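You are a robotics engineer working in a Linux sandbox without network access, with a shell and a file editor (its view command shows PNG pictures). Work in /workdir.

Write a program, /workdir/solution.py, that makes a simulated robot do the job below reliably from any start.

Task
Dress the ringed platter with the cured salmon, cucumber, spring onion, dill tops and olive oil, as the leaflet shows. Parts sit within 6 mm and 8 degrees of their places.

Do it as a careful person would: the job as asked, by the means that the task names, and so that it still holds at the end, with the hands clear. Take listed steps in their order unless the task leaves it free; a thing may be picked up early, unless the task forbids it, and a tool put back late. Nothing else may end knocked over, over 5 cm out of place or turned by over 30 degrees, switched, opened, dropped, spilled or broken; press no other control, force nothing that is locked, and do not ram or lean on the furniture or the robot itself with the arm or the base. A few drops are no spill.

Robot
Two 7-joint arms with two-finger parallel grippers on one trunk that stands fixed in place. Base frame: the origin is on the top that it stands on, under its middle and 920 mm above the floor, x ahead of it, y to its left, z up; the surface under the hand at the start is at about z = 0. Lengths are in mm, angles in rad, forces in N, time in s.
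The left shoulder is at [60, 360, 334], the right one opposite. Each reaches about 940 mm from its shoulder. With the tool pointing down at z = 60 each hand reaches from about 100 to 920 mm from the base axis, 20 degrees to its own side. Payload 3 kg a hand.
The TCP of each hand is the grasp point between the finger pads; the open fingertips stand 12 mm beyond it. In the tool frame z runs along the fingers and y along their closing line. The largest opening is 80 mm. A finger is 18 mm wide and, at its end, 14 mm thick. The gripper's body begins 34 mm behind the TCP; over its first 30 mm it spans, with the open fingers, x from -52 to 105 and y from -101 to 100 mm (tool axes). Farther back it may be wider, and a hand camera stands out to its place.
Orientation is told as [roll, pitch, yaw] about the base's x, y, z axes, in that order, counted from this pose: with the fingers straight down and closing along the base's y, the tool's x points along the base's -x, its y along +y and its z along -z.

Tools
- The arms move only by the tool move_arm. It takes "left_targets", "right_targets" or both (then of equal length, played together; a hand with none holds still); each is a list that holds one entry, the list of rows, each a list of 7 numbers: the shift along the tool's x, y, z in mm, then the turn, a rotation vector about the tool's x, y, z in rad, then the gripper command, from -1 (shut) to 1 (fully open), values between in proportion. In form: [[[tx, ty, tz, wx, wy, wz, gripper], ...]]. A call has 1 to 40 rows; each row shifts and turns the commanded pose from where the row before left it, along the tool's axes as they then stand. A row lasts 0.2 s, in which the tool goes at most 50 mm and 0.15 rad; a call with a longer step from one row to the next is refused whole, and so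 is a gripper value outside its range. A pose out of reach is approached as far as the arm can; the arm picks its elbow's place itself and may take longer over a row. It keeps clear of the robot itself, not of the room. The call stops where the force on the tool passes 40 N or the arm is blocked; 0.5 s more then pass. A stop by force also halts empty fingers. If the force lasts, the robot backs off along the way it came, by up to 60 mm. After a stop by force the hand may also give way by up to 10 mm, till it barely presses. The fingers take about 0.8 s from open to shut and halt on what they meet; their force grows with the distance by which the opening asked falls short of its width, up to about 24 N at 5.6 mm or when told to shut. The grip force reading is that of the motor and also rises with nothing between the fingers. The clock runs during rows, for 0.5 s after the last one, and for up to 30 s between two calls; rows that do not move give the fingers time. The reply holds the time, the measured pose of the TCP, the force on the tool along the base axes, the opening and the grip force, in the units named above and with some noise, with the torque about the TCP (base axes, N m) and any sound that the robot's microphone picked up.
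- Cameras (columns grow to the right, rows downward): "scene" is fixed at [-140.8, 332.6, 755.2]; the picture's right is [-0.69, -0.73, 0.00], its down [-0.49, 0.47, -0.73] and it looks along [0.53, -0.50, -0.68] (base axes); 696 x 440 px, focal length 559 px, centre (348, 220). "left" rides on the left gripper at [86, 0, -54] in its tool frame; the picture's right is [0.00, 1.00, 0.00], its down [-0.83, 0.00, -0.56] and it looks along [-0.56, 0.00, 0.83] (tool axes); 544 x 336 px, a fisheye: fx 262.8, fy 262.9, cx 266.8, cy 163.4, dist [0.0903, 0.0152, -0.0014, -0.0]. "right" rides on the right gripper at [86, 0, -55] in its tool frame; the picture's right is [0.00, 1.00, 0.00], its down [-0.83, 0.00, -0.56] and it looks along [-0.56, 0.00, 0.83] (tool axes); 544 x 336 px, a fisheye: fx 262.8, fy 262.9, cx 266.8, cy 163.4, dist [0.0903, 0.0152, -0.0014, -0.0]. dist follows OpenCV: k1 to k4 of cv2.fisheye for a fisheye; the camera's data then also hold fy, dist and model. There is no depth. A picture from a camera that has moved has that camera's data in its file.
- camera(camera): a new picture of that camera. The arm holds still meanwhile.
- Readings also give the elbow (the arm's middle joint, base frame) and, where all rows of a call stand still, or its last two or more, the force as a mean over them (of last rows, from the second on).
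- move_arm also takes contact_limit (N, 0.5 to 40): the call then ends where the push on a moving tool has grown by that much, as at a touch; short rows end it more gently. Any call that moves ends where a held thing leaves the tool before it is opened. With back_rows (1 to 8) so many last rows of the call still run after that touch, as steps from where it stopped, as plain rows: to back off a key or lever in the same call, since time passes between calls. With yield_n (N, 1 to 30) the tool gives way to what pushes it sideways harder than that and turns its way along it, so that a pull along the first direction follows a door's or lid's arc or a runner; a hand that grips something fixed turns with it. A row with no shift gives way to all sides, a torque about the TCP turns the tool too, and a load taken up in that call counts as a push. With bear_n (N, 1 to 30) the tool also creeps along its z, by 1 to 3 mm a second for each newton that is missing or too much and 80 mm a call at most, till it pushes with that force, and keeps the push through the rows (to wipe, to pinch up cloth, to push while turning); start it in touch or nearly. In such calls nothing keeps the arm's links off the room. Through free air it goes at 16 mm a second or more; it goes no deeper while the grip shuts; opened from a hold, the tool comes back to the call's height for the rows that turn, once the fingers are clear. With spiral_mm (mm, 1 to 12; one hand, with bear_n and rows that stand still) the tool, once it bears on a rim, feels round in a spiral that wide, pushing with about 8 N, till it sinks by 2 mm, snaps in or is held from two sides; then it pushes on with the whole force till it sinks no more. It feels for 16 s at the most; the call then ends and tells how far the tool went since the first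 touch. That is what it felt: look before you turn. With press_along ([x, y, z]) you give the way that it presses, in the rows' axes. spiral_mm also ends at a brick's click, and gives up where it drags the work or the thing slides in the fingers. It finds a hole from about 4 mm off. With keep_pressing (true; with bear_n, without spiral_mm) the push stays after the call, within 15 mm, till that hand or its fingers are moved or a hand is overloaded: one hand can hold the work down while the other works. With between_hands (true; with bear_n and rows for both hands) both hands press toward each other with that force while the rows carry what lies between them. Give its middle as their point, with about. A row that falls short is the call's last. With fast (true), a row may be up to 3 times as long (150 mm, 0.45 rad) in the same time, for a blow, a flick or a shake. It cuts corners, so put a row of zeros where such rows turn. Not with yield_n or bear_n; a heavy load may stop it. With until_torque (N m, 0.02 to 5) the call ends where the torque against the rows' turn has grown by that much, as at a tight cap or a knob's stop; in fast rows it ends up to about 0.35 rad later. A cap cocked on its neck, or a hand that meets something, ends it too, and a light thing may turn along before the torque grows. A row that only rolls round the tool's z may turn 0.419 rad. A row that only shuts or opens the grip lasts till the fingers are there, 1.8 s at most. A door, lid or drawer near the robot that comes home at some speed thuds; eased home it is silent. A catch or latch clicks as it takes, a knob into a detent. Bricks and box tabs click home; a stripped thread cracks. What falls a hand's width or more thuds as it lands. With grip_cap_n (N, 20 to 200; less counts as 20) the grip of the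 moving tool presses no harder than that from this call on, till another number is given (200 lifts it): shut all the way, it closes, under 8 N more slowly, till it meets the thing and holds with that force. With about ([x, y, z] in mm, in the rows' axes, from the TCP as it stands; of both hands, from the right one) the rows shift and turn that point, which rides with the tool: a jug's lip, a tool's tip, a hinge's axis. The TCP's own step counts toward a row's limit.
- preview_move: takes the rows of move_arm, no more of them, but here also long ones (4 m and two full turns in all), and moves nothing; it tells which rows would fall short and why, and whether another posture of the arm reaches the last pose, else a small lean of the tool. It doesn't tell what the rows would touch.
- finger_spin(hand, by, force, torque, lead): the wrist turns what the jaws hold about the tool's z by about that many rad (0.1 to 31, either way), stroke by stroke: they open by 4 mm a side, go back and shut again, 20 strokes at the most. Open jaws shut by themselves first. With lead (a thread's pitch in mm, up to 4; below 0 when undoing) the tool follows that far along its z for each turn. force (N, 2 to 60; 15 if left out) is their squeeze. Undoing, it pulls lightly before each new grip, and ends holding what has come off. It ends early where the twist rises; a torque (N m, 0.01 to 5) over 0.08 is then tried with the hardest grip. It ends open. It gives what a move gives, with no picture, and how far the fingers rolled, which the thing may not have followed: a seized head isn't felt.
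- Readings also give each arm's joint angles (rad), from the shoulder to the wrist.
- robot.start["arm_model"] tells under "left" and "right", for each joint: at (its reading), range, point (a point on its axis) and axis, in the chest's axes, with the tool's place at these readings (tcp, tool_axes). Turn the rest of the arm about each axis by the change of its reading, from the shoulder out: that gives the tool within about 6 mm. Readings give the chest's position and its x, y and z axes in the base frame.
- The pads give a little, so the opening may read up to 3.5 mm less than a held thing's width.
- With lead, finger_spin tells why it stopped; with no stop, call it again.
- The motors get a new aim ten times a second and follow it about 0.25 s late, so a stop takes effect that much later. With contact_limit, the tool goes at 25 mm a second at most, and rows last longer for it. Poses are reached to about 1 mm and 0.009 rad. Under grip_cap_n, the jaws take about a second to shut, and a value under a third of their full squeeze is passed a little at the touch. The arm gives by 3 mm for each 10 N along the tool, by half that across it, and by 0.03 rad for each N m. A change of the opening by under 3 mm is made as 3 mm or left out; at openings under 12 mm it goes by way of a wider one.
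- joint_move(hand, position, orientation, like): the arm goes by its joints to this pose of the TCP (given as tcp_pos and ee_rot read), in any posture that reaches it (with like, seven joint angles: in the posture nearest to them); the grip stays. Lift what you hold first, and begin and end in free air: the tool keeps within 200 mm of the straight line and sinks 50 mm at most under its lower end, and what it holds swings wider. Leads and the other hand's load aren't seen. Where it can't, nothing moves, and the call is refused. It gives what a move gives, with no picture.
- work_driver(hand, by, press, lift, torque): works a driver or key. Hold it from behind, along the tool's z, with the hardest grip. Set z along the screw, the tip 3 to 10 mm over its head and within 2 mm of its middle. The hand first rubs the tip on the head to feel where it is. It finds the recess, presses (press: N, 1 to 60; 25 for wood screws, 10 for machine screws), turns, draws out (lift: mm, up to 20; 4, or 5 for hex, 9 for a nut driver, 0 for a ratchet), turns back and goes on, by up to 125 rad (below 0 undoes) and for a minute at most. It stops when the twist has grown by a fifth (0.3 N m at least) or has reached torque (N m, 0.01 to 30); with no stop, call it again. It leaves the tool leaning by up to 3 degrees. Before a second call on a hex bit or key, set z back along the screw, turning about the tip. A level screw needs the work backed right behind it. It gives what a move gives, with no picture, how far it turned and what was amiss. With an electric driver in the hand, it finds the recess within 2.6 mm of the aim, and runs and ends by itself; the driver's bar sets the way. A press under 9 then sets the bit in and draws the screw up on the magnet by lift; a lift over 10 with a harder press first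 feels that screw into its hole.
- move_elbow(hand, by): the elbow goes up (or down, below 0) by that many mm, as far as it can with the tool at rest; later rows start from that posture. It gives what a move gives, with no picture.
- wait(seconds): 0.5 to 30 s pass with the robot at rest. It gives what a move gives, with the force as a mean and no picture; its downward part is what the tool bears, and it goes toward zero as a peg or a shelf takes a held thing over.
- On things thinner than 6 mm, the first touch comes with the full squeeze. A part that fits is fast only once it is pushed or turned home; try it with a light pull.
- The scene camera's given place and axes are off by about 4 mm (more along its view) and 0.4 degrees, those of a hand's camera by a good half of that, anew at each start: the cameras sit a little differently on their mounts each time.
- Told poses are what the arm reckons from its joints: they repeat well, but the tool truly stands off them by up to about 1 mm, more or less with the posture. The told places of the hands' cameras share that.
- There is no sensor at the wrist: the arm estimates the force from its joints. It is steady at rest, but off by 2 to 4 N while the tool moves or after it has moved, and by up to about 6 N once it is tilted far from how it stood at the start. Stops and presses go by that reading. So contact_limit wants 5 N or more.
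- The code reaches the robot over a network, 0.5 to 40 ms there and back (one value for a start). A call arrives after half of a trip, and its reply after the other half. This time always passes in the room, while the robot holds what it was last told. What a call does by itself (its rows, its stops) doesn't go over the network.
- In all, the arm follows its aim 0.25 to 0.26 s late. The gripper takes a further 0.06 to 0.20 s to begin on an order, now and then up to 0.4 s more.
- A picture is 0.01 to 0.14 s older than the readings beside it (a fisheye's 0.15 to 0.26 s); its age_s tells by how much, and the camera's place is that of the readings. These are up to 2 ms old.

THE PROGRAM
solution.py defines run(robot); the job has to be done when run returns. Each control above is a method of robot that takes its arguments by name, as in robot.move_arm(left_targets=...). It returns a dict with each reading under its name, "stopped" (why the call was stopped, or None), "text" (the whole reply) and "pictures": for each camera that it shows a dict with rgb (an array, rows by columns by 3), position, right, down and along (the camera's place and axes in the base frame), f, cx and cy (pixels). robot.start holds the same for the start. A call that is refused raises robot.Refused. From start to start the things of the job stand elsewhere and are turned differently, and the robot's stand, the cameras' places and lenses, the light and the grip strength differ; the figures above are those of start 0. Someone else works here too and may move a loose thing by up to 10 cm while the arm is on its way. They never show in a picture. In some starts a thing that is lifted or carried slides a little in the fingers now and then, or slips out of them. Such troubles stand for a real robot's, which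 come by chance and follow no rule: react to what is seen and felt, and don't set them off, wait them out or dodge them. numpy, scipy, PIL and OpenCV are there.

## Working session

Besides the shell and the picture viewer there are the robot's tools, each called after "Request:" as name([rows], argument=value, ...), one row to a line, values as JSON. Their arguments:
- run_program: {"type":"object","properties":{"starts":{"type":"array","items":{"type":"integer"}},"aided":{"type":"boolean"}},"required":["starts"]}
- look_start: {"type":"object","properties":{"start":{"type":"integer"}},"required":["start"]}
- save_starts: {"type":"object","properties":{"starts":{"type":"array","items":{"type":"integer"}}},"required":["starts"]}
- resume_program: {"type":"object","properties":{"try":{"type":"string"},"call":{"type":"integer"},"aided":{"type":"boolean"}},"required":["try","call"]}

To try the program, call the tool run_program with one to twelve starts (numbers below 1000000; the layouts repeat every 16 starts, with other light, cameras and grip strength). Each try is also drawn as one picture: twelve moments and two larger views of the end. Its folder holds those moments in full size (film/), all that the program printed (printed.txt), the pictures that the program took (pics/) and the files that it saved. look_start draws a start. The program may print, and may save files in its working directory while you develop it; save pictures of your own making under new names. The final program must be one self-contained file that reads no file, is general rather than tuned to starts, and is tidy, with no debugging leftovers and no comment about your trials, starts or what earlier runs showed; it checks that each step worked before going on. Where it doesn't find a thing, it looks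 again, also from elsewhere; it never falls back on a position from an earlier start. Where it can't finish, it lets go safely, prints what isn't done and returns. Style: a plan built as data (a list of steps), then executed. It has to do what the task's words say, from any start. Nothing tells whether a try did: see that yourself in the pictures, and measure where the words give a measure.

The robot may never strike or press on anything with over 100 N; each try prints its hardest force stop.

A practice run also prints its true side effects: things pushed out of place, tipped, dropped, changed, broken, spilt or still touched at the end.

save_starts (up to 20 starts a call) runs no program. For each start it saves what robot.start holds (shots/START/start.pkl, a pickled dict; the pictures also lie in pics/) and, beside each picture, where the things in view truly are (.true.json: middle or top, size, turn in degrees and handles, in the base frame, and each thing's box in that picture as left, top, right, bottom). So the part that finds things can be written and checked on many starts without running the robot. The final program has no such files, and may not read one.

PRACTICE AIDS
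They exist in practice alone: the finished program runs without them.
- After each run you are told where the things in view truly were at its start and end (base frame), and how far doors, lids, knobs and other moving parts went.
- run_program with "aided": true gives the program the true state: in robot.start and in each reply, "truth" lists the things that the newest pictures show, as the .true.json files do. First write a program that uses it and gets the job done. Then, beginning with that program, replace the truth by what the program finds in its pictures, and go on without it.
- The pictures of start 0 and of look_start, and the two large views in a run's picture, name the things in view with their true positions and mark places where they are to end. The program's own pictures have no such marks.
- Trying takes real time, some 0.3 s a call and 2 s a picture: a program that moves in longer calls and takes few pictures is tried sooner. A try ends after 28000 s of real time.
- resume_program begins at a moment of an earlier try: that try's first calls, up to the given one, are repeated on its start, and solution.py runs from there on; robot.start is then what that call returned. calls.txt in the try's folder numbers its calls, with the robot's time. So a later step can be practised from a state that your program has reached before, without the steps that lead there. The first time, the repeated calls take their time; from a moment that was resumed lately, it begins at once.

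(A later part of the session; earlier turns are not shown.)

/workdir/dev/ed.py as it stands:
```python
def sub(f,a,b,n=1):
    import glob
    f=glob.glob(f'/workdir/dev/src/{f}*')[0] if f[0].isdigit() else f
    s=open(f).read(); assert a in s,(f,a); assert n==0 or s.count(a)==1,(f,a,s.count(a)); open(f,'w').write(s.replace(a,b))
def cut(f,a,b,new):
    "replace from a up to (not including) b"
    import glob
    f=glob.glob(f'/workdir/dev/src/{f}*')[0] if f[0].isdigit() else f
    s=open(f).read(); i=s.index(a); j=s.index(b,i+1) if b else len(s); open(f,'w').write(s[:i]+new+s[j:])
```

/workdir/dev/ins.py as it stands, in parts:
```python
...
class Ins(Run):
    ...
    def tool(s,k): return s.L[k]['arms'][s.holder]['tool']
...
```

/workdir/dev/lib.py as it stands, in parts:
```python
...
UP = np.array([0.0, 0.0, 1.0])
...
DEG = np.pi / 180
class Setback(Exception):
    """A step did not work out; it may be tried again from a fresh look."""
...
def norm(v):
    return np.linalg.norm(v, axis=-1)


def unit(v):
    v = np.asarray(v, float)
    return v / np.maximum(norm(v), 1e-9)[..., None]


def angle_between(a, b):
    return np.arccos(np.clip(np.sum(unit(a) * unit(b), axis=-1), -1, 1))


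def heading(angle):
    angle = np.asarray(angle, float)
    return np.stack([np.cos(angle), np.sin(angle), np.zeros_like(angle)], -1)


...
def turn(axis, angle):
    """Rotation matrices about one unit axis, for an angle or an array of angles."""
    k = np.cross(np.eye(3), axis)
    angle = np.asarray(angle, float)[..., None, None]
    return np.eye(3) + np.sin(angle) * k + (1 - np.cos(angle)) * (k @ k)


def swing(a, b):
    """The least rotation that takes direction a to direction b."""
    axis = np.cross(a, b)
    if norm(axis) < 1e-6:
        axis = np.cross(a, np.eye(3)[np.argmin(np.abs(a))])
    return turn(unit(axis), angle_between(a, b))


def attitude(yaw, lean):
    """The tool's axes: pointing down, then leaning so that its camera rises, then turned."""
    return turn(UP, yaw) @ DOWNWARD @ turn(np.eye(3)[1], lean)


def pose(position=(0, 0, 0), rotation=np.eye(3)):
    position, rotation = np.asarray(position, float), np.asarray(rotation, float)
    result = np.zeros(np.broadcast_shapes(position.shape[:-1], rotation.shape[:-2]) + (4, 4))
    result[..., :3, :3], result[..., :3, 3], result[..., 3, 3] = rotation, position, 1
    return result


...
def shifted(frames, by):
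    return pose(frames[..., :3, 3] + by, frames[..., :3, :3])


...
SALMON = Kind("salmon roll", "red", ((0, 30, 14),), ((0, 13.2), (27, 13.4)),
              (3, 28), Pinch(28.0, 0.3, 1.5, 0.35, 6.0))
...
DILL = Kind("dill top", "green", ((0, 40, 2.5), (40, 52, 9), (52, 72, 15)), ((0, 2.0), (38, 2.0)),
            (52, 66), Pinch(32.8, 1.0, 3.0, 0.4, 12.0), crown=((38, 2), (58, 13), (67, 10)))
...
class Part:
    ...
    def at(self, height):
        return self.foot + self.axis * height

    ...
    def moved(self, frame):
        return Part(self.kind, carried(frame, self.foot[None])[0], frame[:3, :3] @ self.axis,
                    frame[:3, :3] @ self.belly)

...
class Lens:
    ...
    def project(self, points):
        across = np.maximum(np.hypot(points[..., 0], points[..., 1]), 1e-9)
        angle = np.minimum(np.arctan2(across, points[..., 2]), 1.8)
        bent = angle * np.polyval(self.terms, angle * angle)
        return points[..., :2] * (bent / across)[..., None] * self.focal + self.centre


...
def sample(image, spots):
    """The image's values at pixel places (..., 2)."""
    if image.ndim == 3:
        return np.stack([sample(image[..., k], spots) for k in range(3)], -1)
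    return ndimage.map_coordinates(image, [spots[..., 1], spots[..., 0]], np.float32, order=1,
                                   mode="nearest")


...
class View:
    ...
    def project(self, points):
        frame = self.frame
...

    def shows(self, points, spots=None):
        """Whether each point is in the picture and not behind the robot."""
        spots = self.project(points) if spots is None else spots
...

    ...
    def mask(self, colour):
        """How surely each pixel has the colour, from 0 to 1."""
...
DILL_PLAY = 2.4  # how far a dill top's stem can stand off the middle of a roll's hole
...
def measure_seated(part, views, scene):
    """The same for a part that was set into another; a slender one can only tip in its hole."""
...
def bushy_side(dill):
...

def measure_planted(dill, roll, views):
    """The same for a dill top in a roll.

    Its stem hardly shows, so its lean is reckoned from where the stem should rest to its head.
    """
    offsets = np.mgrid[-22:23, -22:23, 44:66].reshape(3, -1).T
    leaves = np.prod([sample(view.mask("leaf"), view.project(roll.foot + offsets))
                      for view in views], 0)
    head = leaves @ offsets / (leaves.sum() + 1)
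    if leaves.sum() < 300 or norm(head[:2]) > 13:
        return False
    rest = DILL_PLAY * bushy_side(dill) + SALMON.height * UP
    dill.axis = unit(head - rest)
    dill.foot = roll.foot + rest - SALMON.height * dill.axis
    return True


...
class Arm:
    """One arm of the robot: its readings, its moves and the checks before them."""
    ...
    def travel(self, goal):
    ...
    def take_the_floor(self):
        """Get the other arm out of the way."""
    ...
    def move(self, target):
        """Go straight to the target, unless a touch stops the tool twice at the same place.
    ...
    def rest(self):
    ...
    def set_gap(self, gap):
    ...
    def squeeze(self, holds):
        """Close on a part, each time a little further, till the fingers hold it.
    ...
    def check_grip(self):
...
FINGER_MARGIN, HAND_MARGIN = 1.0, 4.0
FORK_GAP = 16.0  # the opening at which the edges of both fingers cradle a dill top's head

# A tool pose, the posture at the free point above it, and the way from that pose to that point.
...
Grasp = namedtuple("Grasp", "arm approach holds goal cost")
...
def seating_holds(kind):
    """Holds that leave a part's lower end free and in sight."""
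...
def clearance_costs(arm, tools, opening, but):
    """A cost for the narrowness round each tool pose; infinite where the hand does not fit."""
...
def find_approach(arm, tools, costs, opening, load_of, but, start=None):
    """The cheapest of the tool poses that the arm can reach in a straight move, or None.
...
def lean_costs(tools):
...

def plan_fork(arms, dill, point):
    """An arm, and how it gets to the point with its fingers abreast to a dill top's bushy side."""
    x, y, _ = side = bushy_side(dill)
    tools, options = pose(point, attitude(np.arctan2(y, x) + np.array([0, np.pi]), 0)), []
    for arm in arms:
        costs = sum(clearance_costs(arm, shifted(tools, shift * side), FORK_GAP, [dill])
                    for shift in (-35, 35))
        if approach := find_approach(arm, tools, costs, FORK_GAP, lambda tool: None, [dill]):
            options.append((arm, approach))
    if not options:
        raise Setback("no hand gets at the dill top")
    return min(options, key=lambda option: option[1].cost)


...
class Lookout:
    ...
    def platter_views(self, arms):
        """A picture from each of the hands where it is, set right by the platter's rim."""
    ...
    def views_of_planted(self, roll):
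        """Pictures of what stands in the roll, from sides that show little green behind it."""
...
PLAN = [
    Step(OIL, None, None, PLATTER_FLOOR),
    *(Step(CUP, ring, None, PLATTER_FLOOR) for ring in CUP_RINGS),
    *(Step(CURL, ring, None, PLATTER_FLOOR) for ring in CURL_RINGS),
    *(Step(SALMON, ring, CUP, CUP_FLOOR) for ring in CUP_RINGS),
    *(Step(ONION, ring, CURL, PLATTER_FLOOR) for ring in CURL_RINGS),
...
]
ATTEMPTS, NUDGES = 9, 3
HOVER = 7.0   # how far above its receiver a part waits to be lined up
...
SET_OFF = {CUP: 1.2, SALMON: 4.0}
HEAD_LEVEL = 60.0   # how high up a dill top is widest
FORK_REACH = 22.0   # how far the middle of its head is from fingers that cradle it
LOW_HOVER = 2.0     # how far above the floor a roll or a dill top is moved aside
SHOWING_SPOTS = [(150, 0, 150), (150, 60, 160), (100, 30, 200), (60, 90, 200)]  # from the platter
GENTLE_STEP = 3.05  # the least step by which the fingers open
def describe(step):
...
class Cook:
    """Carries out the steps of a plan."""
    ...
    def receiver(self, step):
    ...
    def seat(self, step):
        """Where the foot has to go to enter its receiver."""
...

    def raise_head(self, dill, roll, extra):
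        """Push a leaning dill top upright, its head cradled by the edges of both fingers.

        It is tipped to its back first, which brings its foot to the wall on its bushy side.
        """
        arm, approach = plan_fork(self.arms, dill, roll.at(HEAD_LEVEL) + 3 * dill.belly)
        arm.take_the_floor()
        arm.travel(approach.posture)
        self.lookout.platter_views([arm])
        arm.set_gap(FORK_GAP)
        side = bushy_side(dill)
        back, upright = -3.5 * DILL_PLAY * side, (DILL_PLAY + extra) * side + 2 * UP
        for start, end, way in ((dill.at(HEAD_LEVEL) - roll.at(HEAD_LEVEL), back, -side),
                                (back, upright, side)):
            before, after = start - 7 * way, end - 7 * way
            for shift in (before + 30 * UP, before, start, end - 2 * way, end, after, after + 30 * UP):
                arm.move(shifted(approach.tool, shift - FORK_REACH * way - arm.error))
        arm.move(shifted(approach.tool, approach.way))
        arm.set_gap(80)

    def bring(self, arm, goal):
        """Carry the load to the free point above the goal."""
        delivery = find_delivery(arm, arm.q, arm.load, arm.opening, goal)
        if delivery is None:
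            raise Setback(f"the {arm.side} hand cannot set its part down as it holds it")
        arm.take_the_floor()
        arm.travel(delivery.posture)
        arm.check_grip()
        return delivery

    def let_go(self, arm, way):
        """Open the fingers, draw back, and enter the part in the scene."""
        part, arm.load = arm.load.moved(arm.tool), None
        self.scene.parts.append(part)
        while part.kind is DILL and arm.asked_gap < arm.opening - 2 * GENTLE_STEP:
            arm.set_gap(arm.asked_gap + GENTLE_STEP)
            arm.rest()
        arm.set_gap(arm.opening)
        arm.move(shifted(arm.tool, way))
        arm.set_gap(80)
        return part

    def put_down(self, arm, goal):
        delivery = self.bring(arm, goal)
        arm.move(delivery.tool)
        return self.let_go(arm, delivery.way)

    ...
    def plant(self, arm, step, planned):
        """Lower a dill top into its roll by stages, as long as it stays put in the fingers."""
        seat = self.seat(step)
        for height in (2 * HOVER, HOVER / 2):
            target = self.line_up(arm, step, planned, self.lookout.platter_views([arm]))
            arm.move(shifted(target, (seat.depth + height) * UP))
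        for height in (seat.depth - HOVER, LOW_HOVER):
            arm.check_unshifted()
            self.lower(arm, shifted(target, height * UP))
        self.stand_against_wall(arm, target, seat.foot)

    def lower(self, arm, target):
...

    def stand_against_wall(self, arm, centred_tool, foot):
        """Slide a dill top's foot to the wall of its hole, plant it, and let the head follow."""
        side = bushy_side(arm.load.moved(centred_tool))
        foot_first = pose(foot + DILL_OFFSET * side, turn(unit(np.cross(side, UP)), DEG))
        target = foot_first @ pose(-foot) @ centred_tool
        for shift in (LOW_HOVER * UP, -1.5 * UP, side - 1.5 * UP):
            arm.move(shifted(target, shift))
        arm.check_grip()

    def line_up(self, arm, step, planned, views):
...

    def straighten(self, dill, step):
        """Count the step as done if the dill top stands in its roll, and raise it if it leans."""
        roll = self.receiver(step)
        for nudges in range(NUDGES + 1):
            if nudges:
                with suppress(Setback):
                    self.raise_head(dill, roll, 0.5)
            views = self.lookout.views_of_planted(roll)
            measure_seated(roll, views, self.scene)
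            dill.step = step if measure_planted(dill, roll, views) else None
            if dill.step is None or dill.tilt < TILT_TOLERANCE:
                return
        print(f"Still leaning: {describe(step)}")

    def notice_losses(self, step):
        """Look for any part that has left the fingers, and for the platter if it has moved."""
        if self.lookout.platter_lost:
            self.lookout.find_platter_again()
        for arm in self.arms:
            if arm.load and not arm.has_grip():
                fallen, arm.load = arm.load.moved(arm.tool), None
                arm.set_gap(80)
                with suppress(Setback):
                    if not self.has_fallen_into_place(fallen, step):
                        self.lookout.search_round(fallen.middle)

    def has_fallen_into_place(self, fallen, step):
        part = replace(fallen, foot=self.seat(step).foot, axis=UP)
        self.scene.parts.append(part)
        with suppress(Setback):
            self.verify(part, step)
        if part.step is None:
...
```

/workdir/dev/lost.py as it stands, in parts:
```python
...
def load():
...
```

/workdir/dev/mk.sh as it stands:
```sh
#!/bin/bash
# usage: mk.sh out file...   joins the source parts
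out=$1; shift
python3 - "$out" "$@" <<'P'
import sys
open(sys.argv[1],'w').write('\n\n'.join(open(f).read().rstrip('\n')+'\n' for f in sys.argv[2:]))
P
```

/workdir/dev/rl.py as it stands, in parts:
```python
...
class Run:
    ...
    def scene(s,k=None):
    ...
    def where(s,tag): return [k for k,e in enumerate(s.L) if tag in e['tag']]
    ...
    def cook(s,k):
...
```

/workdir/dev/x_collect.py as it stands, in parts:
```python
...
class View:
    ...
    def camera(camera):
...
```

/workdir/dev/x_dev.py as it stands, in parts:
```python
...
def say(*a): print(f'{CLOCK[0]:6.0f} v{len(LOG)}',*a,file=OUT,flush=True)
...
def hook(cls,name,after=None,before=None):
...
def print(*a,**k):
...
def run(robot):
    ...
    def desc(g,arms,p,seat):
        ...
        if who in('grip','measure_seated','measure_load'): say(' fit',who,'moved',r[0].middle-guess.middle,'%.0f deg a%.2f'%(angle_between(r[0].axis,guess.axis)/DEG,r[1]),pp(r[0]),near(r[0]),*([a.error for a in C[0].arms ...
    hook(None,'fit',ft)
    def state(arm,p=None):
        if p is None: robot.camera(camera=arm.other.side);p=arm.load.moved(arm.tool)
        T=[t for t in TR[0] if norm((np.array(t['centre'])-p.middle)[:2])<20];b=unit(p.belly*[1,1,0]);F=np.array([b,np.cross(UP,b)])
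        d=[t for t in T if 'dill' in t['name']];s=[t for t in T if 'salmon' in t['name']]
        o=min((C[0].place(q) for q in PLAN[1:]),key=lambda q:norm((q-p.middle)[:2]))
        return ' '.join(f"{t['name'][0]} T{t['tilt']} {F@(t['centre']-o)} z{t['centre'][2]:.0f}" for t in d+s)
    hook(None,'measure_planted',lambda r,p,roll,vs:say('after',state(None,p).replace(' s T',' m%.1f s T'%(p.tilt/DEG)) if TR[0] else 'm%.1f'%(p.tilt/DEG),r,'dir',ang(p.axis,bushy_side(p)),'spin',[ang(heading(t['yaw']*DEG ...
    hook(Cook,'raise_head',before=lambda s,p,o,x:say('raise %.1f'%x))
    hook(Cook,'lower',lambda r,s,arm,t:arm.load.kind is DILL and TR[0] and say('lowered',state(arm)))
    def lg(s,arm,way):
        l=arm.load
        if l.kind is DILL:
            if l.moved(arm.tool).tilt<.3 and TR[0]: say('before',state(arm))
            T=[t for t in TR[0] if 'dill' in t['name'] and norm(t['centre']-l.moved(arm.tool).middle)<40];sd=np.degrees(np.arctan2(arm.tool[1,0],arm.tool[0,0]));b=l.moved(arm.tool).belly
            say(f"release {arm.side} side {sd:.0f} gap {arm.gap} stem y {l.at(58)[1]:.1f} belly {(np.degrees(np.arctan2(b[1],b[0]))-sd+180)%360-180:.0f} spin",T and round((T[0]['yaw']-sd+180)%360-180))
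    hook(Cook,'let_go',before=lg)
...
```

```bash
cd /workdir/dev; export OMP_NUM_THREADS=1; cat > e.py <<'E'
from ed import *
cut('70','def plan_fork',None,'''def plan_regrip(arms, dill):
    """How to hold a planted dill top by its head, across its belly, with room to raise it."""
    holds, grasps = seating_holds(DILL), []
    spins = turn(UP, np.arctan2(dill.belly[1], dill.belly[0]) + np.array([0, np.pi]))
    frames = (pose(rotation=spins) @ holds.frames[:, None]).reshape(-1, 4, 4)
    tools, raised = dill.frame @ frames, pose(dill.foot) @ frames
    for arm in arms:
        costs = np.repeat(holds.costs, 2) + lean_costs(tools)
        costs += sum(clearance_costs(arm, at, holds.opening, [dill]) for at in (tools, raised))
        if approach := find_approach(arm, tools, costs, holds.opening, lambda tool: None, [dill]):
            grasps.append(Grasp(arm, approach, holds, None, approach.cost))
    if not grasps:
        raise Setback("no hand gets at the dill top")
    return min(grasps, key=lambda grasp: grasp.cost)
''')
sub('70','FORK_GAP = 16.0  # the opening at which the edges of both fingers cradle a dill top\'s head\n','')
cut('85','    def raise_head(','    def bring(','')
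cut('85','HEAD_LEVEL = ','LOW_HOVER = 2.0 ','')
cut('85','    def straighten(','    def notice_losses(','''    def straighten(self, dill, step):
        """Count the step as done if the dill top stands in its roll, and raise it if it leans."""
        roll = self.receiver(step)
        for raisings in range(RAISINGS + 1):
            if raisings:
                with suppress(Setback):
                    self.stand_up(dill, roll)
            views = self.lookout.views_of_planted(roll)
            measure_seated(roll, views, self.scene)
            astray = measure_planted(dill, roll, views)
            dill.step = None if astray is None else step
            if astray is None or astray < HEAD_TOLERANCE:
                return
        print(f"May still lean: {describe(step)}")

    def stand_up(self, dill, roll):
        """Take a leaning dill top by its head and plant it anew, without drawing it out."""
        arm, approach, holds, _, _ = plan_regrip(self.arms, dill)
        arm.take_the_floor()
        arm.travel(approach.posture)
        self.lookout.platter_views([arm])
        tool, arm.opening = shifted(approach.tool, -arm.error), holds.opening
        raising = pose(roll.foot, swing(dill.axis, UP)) @ pose(-dill.foot)
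        arm.set_gap(holds.opening)
        with suppress(Setback):
            if arm.move(tool) < 2:
                arm.squeeze(holds)
                self.stand_against_wall(arm, raising @ tool, roll.foot, bushy_side(dill))
        self.release(arm, approach.way, gently=True)

''')
sub('85','ATTEMPTS, NUDGES','ATTEMPTS, RAISINGS')
sub('85','LOW_HOVER = 2.0 ','HEAD_TOLERANCE = 3.2  # how far its head may then seem to be from above the stem\'s place\nLOW_HOVER = 2.0 ')
cut('85','    def let_go(','    def put_down(','''    def release(self, arm, way, gently):
        while gently and arm.asked_gap < arm.opening - 2 * GENTLE_STEP:
            arm.set_gap(arm.asked_gap + GENTLE_STEP)
            arm.rest()
        arm.set_gap(arm.opening)
        arm.move(shifted(arm.tool, way))
        arm.set_gap(80)

    def let_go(self, arm, way):
        """Open the fingers, draw back, and enter the part in the scene."""
        part, arm.load = arm.load.moved(arm.tool), None
        self.scene.parts.append(part)
        self.release(arm, way, gently=part.kind is DILL)
        return part

''')
sub('85','''        self.stand_against_wall(arm, target, seat.foot)
''','''        self.stand_against_wall(arm, target, seat.foot, bushy_side(arm.load.moved(target)))
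        arm.check_grip()
''')
sub('85','def stand_against_wall(self, arm, centred_tool, foot):','def stand_against_wall(self, arm, centred_tool, foot, side):')
sub('85','        side = bushy_side(arm.load.moved(centred_tool))\n','')
sub('85','''            arm.move(shifted(target, shift))
        arm.check_grip()
''','''            arm.move(shifted(target, shift))
''')
cut('54','def measure_planted',None,'''def measure_planted(dill, roll, views):
    """Bring a dill top in a roll up to date by its head, since its stem hardly shows.

    Returns how far that is from where it would be if upright, or None if it is not there.
    """
    offsets = np.mgrid[-22:23, -22:23, 44:66].reshape(3, -1).T
    leaves = np.prod([sample(view.mask("leaf"), view.project(roll.foot + offsets))
                      for view in views], 0)
    head = leaves @ offsets * [1, 1, 0] / (leaves.sum() + 1)
    if leaves.sum() < 300 or norm(head) > 13:
        return None
    foot = unit(head) * np.interp(norm(head), (DILL_PLAY, 2.5 * DILL_PLAY), (DILL_PLAY, -DILL_PLAY))
    dill.foot = roll.foot + foot
    dill.axis = unit(DILL_PLAY * unit(head) - foot + SALMON.height * UP)
    return norm(head - DILL_PLAY * bushy_side(dill))
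''')
sub('x_dev.py',"hook(Cook,'raise_head',before=lambda s,p,o,x:say('raise %.1f'%x))","hook(None,'plan_regrip',lambda g,arms,p:desc(g,arms,p,None))")
sub('x_dev.py',"' m%.1f s T'%(p.tilt/DEG)) if TR[0] else 'm%.1f'%(p.tilt/DEG),r,","' m%.1f s T'%(r or -1)) if TR[0] else 'm%.1f'%(r or -1),")
E
python3 e.py; cat > x_push.py <<'E'
PLAN[:]=[s for s in PLAN if s.ring==0]
def EXTRA(env):
    rng=np.random.default_rng();robot=env['robot'];ring=int(rng.choice([0,2,4]));PLAN[:]=[s._replace(ring=ring) for s in PLAN]
    def push(self,dill,roll,a):
        side=turn(UP,a*DEG)@bushy_side(dill);yaws=np.arctan2(side[1],side[0])+np.array([[-90],[90]])*DEG
        tools=pose(roll.at(62)+3*dill.belly,attitude(yaws,np.arange(-48,49,8)*DEG)).reshape(-1,4,4);arm=self.arms[0]
        ap=find_approach(arm,tools,lean_costs(tools)+clearance_costs(arm,tools,73,[dill]),73,lambda t:None,[dill])
        if not ap: return
        arm.take_the_floor();arm.travel(ap.posture);arm.set_gap(56)
        for s in (0*side,20*side,12*side,ap.way): arm.move(shifted(ap.tool,s))
        arm.set_gap(80)
    def straighten(self,dill,step):
        roll=self.receiver(step)
        def meas():
            views = self.lookout.views_of_planted(roll)
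            measure_seated(roll, views, self.scene)
            r=measure_planted(dill, roll, views);dill.step=r and step
            for t in TR[0]:
                if 'dill' in t['name'] and norm(dill.middle-t['centre'])<25: dill.belly=heading((t['yaw']-30)*DEG);T[0]=t['tilt']
            return r
        T=[0]
        while meas() and CLOCK[0]<1500:
            if T[0]<8:
                a=rng.choice([0,60,120,180,-120,-60]);say('FORCED',a)
                with suppress(Setback): push(self,dill,roll,a)
                if not meas(): return
            say('raise 0')
            with suppress(Setback): self.stand_up(dill,roll)
    Cook.straighten=straighten
    def sw(s,arm,*a):
        if not arm.load: robot.camera(camera=arm.side);say('gripped',[t['tilt'] for t in TR[0] if 'dill' in t['name'] and t['centre'][2]>45])
    def sw2(r,s,arm,*a):
        if not arm.load: robot.camera(camera=arm.side);say('raised',[t['tilt'] for t in TR[0] if 'dill' in t['name'] and t['centre'][2]>45],'F',arm.grip_force)
    hook(Cook,'stand_against_wall',sw2,sw)
E
cat > s6.py <<'E'
import re,glob,sys
for f in sorted(glob.glob(f'/workdir/runs/{sys.argv[1]}*/dev.txt')):
    out=[]
    for l in open(f):
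        l=re.sub(r' +',' ',l).replace('[ ','[')
        if m:=re.search(r'FORCED (\S+)',l): out.append('\n   F'+m[1])
        if m:=re.search(r'plan (\w)\w+ None\w* cost \S+ lean (\S+) axis (\S+) h (\S+)',l): out.append(f'{m[1]}{m[3]},{m[4]}')
        if m:=re.search(r'(gripped|raised) \[(.*)\](.*)',l): out.append(m[1][0]+m[2]+m[3].replace(' ',''))
        if m:=re.search(r'after d T(\d+) .*? m(\S+) .* dir (\S+) spin \[(.*)\]',l): out.append(f'(T{m[1]} m{float(m[2]):.1f}@{m[3]} s{m[4]})')
        if 'Error' in l or 'PRINT' in l: out.append(l.strip())
    print(f.split('/')[-2],' '.join(out))
E
./mk.sh lib.py src/*.py; ./mk.sh ../solution.py src/*.py x_dev.py x_push.py
cat > t82.py <<'E'
from rl import *
import sys,time
for n in (189,190,198,202):
    R=Run(f'060_start{n}');ks=R.where('views_of_planted');seen=set()
    for k in ks[2::3]:
        st=PLAN[R.L[k]['step']]
        if st in seen: continue
        seen.add(st)
        for a,b in ((150,0),(180,90),(210,180),(240,270)):
            c=R.cook(k);roll=c.receiver(st);dill=min((p for p in c.scene.parts if p.kind is DILL),key=lambda p:norm(p.foot-roll.foot));dill.belly=heading(a*DEG);dill.axis=unit(UP+.16*heading(b*DEG));dill.foot=roll.foot
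            c.lookout.platter_views=lambda a:0;t=time.time();Arm.squeeze=lambda s,h:s.set_gap(30)
            try:
                g=plan_regrip(c.arms,dill);c.stand_up(dill,roll);print(n,st.ring,a,g.arm.side,round(g.cost,1),round(angle_between(g.approach.tool[:3,2],-dill.axis)/DEG),round(time.time()-t,1),end=' | ')
            except Setback as e: print(n,st.ring,a,e)
E
python3 t82.py
```

```text
189 0 150 left 0.1 12 1.4 | 189 0 180 right 0.1 6 1.3 | 189 0 210 left 0.1 6 1.4 | 189 0 240 left 0.1 6 1.4 | 189 2 150 right 0.1 6 1.2 | 189 2 180 left 0.1 6 1.5 | 189 2 210 left 0.1 6 1.5 | 189 2 240 left 0.3 6 1.5 | 189 4 150 left 0.1 12 1.4 | 189 4 180 left 0.7 6 1.4 | 189 4 210 left 0.1 6 1.4 | 189 4 240 left 0.1 6 1.4 | 190 0 150 right 0.1 6 1.1 | 190 0 180 left 0.1 6 1.4 | 190 0 210 left 0.1 6 1.4 | 190 0 240 left 0.1 6 1.4 | 190 2 150 left 0.1 6 1.3 | 190 2 180 left 0.1 6 1.3 | 190 2 210 left 0.1 6 1.3 | 190 2 240 left 0.2 6 1.4 | 190 4 150 left 0.1 6 1.4 | 190 4 180 left 0.8 6 1.4 | 190 4 210 left 0.1 6 1.4 | 190 4 240 left 0.1 12 1.4 | 198 0 150 left 0.1 18 1.3 | 198 0 180 left 0.1 6 1.3 | 198 0 210 left 0.1 12 1.4 | 198 0 240 left 0.1 12 1.3 | 198 2 150 left 0.1 18 1.4 | 198 2 180 left 0.1 6 1.3 | 198 2 210 left 0.1 6 1.4 | 198 2 240 left 0.4 12 1.4 | joint limit
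joint limit
joint limit
joint limit
joint limit
joint limit
joint limit
joint limit
joint limit
joint limit
joint limit
joint limit
joint limit
joint limit
joint limit
joint limit
joint limit
joint limit
joint limit
joint limit
joint limit
joint limit
198 4 150 right 1.0 6 4.8 | 198 4 180 left 1.0 18 1.6 | joint limit
joint limit
joint limit
joint limit
joint limit
joint limit
joint limit
joint limit
joint limit
joint limit
joint limit
joint limit
joint limit
joint limit
joint limit
joint limit
joint limit
joint limit
joint limit
joint limit
joint limit
198 4 210 right 1.4 12 4.6 | 198 4 240 left 0.8 24 1.6 | 202 0 150 left 0.1 12 1.5 | 202 0 180 right 0.1 6 1.4 | 202 0 210 left 0.1 6 1.5 | 202 0 240 left 0.1 6 1.4 | 202 2 150 right 0.1 6 1.2 | 202 2 180 left 0.1 6 1.5 | 202 2 210 left 0.1 6 1.5 | 202 2 240 left 0.4 6 1.5 | 202 4 150 left 0.1 12 1.4 | 202 4 180 left 0.7 6 1.4 | 202 4 210 left 0.1 6 1.4 | 202 4 240 left 0.1 6 1.4 | 
```

```bash
cd /workdir/dev; ls; wc -l src/*.py; cat x_push.py; cat s6.py
```

```text
base.py
c.sh
cam.py
d.sh
data.py
e.py
ed.py
fake.py
ins.py
k.sh
kin0.py
kin1.py
lib.py
lost.py
mk.sh
mont.py
old_trace.py
rl.py
s.py
s41.py
s42.py
s43.py
s44.py
s5.py
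s6.py
show.py
sim.py
src
t1.py
t10.py
t11.py
t12.py
t13.py
t14.py
t15.py
t16.py
t17.py
t18.py
t19.py
t2.py
t20.py
t21.py
t22.py
t23.py
t24.py
t25.py
t26.py
t27.py
t28.py
t29.py
t3.py
t30.py
t31.py
t32.py
t33.py
t34.py
t35.py
t36.py
t37.py
t38.py
t39.py
t4.py
t40.py
t41.py
t42.py
t43.py
t44.py
t45.py
t46.py
t47.py
t48.py
t5.py
t50.py
t51.py
t52.py
t53.py
t54.py
t55.py
t56.py
t57.py
t58.py
t59.py
t6.py
t60.py
t61.py
t62.py
t63.py
t64.py
t65.py
t66.py
t67.py
t68.py
t69.py
t7.py
t70.py
t71.py
t72.py
t73.py
t74.py
t75.py
t76.py
t77.py
t78.py
t79.py
t8.py
t80.py
t80b.py
t81.py
t82.py
t83.py
t84.py
t85.py
t86.py
t9.py
topmap.py
ver.py
x.sh
x_back.py
x_cal.py
x_cal2.py
x_collect.py
x_dev.py
x_dill.py
x_exp.py
x_push.py
    24 src/00_head.py
   103 src/10_geom.py
   150 src/20_chain.py
   213 src/30_scene.py
   141 src/40_view.py
   171 src/50_counter.py
   153 src/52_fit.py
   267 src/54_detect.py
   375 src/60_arm.py
   286 src/70_grasp.py
   201 src/80_lookout.py
   429 src/85_cook.py
  2513 total
PLAN[:]=[s for s in PLAN if s.ring==0]
def EXTRA(env):
    rng=np.random.default_rng();robot=env['robot'];ring=int(rng.choice([0,2,4]));PLAN[:]=[s._replace(ring=ring) for s in PLAN]
    def push(self,dill,roll,a):
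        side=turn(UP,a*DEG)@bushy_side(dill);yaws=np.arctan2(side[1],side[0])+np.array([[-90],[90]])*DEG
        tools=pose(roll.at(62)+3*dill.belly,attitude(yaws,np.arange(-48,49,8)*DEG)).reshape(-1,4,4);arm=self.arms[0]
        ap=find_approach(arm,tools,lean_costs(tools)+clearance_costs(arm,tools,73,[dill]),73,lambda t:None,[dill])
        if not ap: return
        arm.take_the_floor();arm.travel(ap.posture);arm.set_gap(56)
        for s in (0*side,20*side,12*side,ap.way): arm.move(shifted(ap.tool,s))
        arm.set_gap(80)
    def straighten(self,dill,step):
        roll=self.receiver(step)
        def meas():
            views = self.lookout.views_of_planted(roll)
            measure_seated(roll, views, self.scene)
            r=measure_planted(dill, roll, views);dill.step=r and step
            for t in TR[0]:
                if 'dill' in t['name'] and norm(dill.middle-t['centre'])<25: dill.belly=heading((t['yaw']-30)*DEG);T[0]=t['tilt']
            return r
        T=[0]
        while meas() and CLOCK[0]<1500:
            if T[0]<8:
                a=rng.choice([0,60,120,180,-120,-60]);say('FORCED',a)
                with suppress(Setback): push(self,dill,roll,a)
                if not meas(): return
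            say('raise 0')
            with suppress(Setback): self.stand_up(dill,roll)
    Cook.straighten=straighten
    def sw(s,arm,*a):
        if not arm.load: robot.camera(camera=arm.side);say('gripped',[t['tilt'] for t in TR[0] if 'dill' in t['name'] and t['centre'][2]>45])
    def sw2(r,s,arm,*a):
        if not arm.load: robot.camera(camera=arm.side);say('raised',[t['tilt'] for t in TR[0] if 'dill' in t['name'] and t['centre'][2]>45],'F',arm.grip_force)
    hook(Cook,'stand_against_wall',sw2,sw)
import re,glob,sys
for f in sorted(glob.glob(f'/workdir/runs/{sys.argv[1]}*/dev.txt')):
    out=[]
    for l in open(f):
        l=re.sub(r' +',' ',l).replace('[ ','[')
        if m:=re.search(r'FORCED (\S+)',l): out.append('\n   F'+m[1])
        if m:=re.search(r'plan (\w)\w+ None\w* cost \S+ lean (\S+) axis (\S+) h (\S+)',l): out.append(f'{m[1]}{m[3]},{m[4]}')
        if m:=re.search(r'(gripped|raised) \[(.*)\](.*)',l): out.append(m[1][0]+m[2]+m[3].replace(' ',''))
        if m:=re.search(r'after d T(\d+) .*? m(\S+) .* dir (\S+) spin \[(.*)\]',l): out.append(f'(T{m[1]} m{float(m[2]):.1f}@{m[3]} s{m[4]})')
        if 'Error' in l or 'PRINT' in l: out.append(l.strip())
    print(f.split('/')[-2],' '.join(out))
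```

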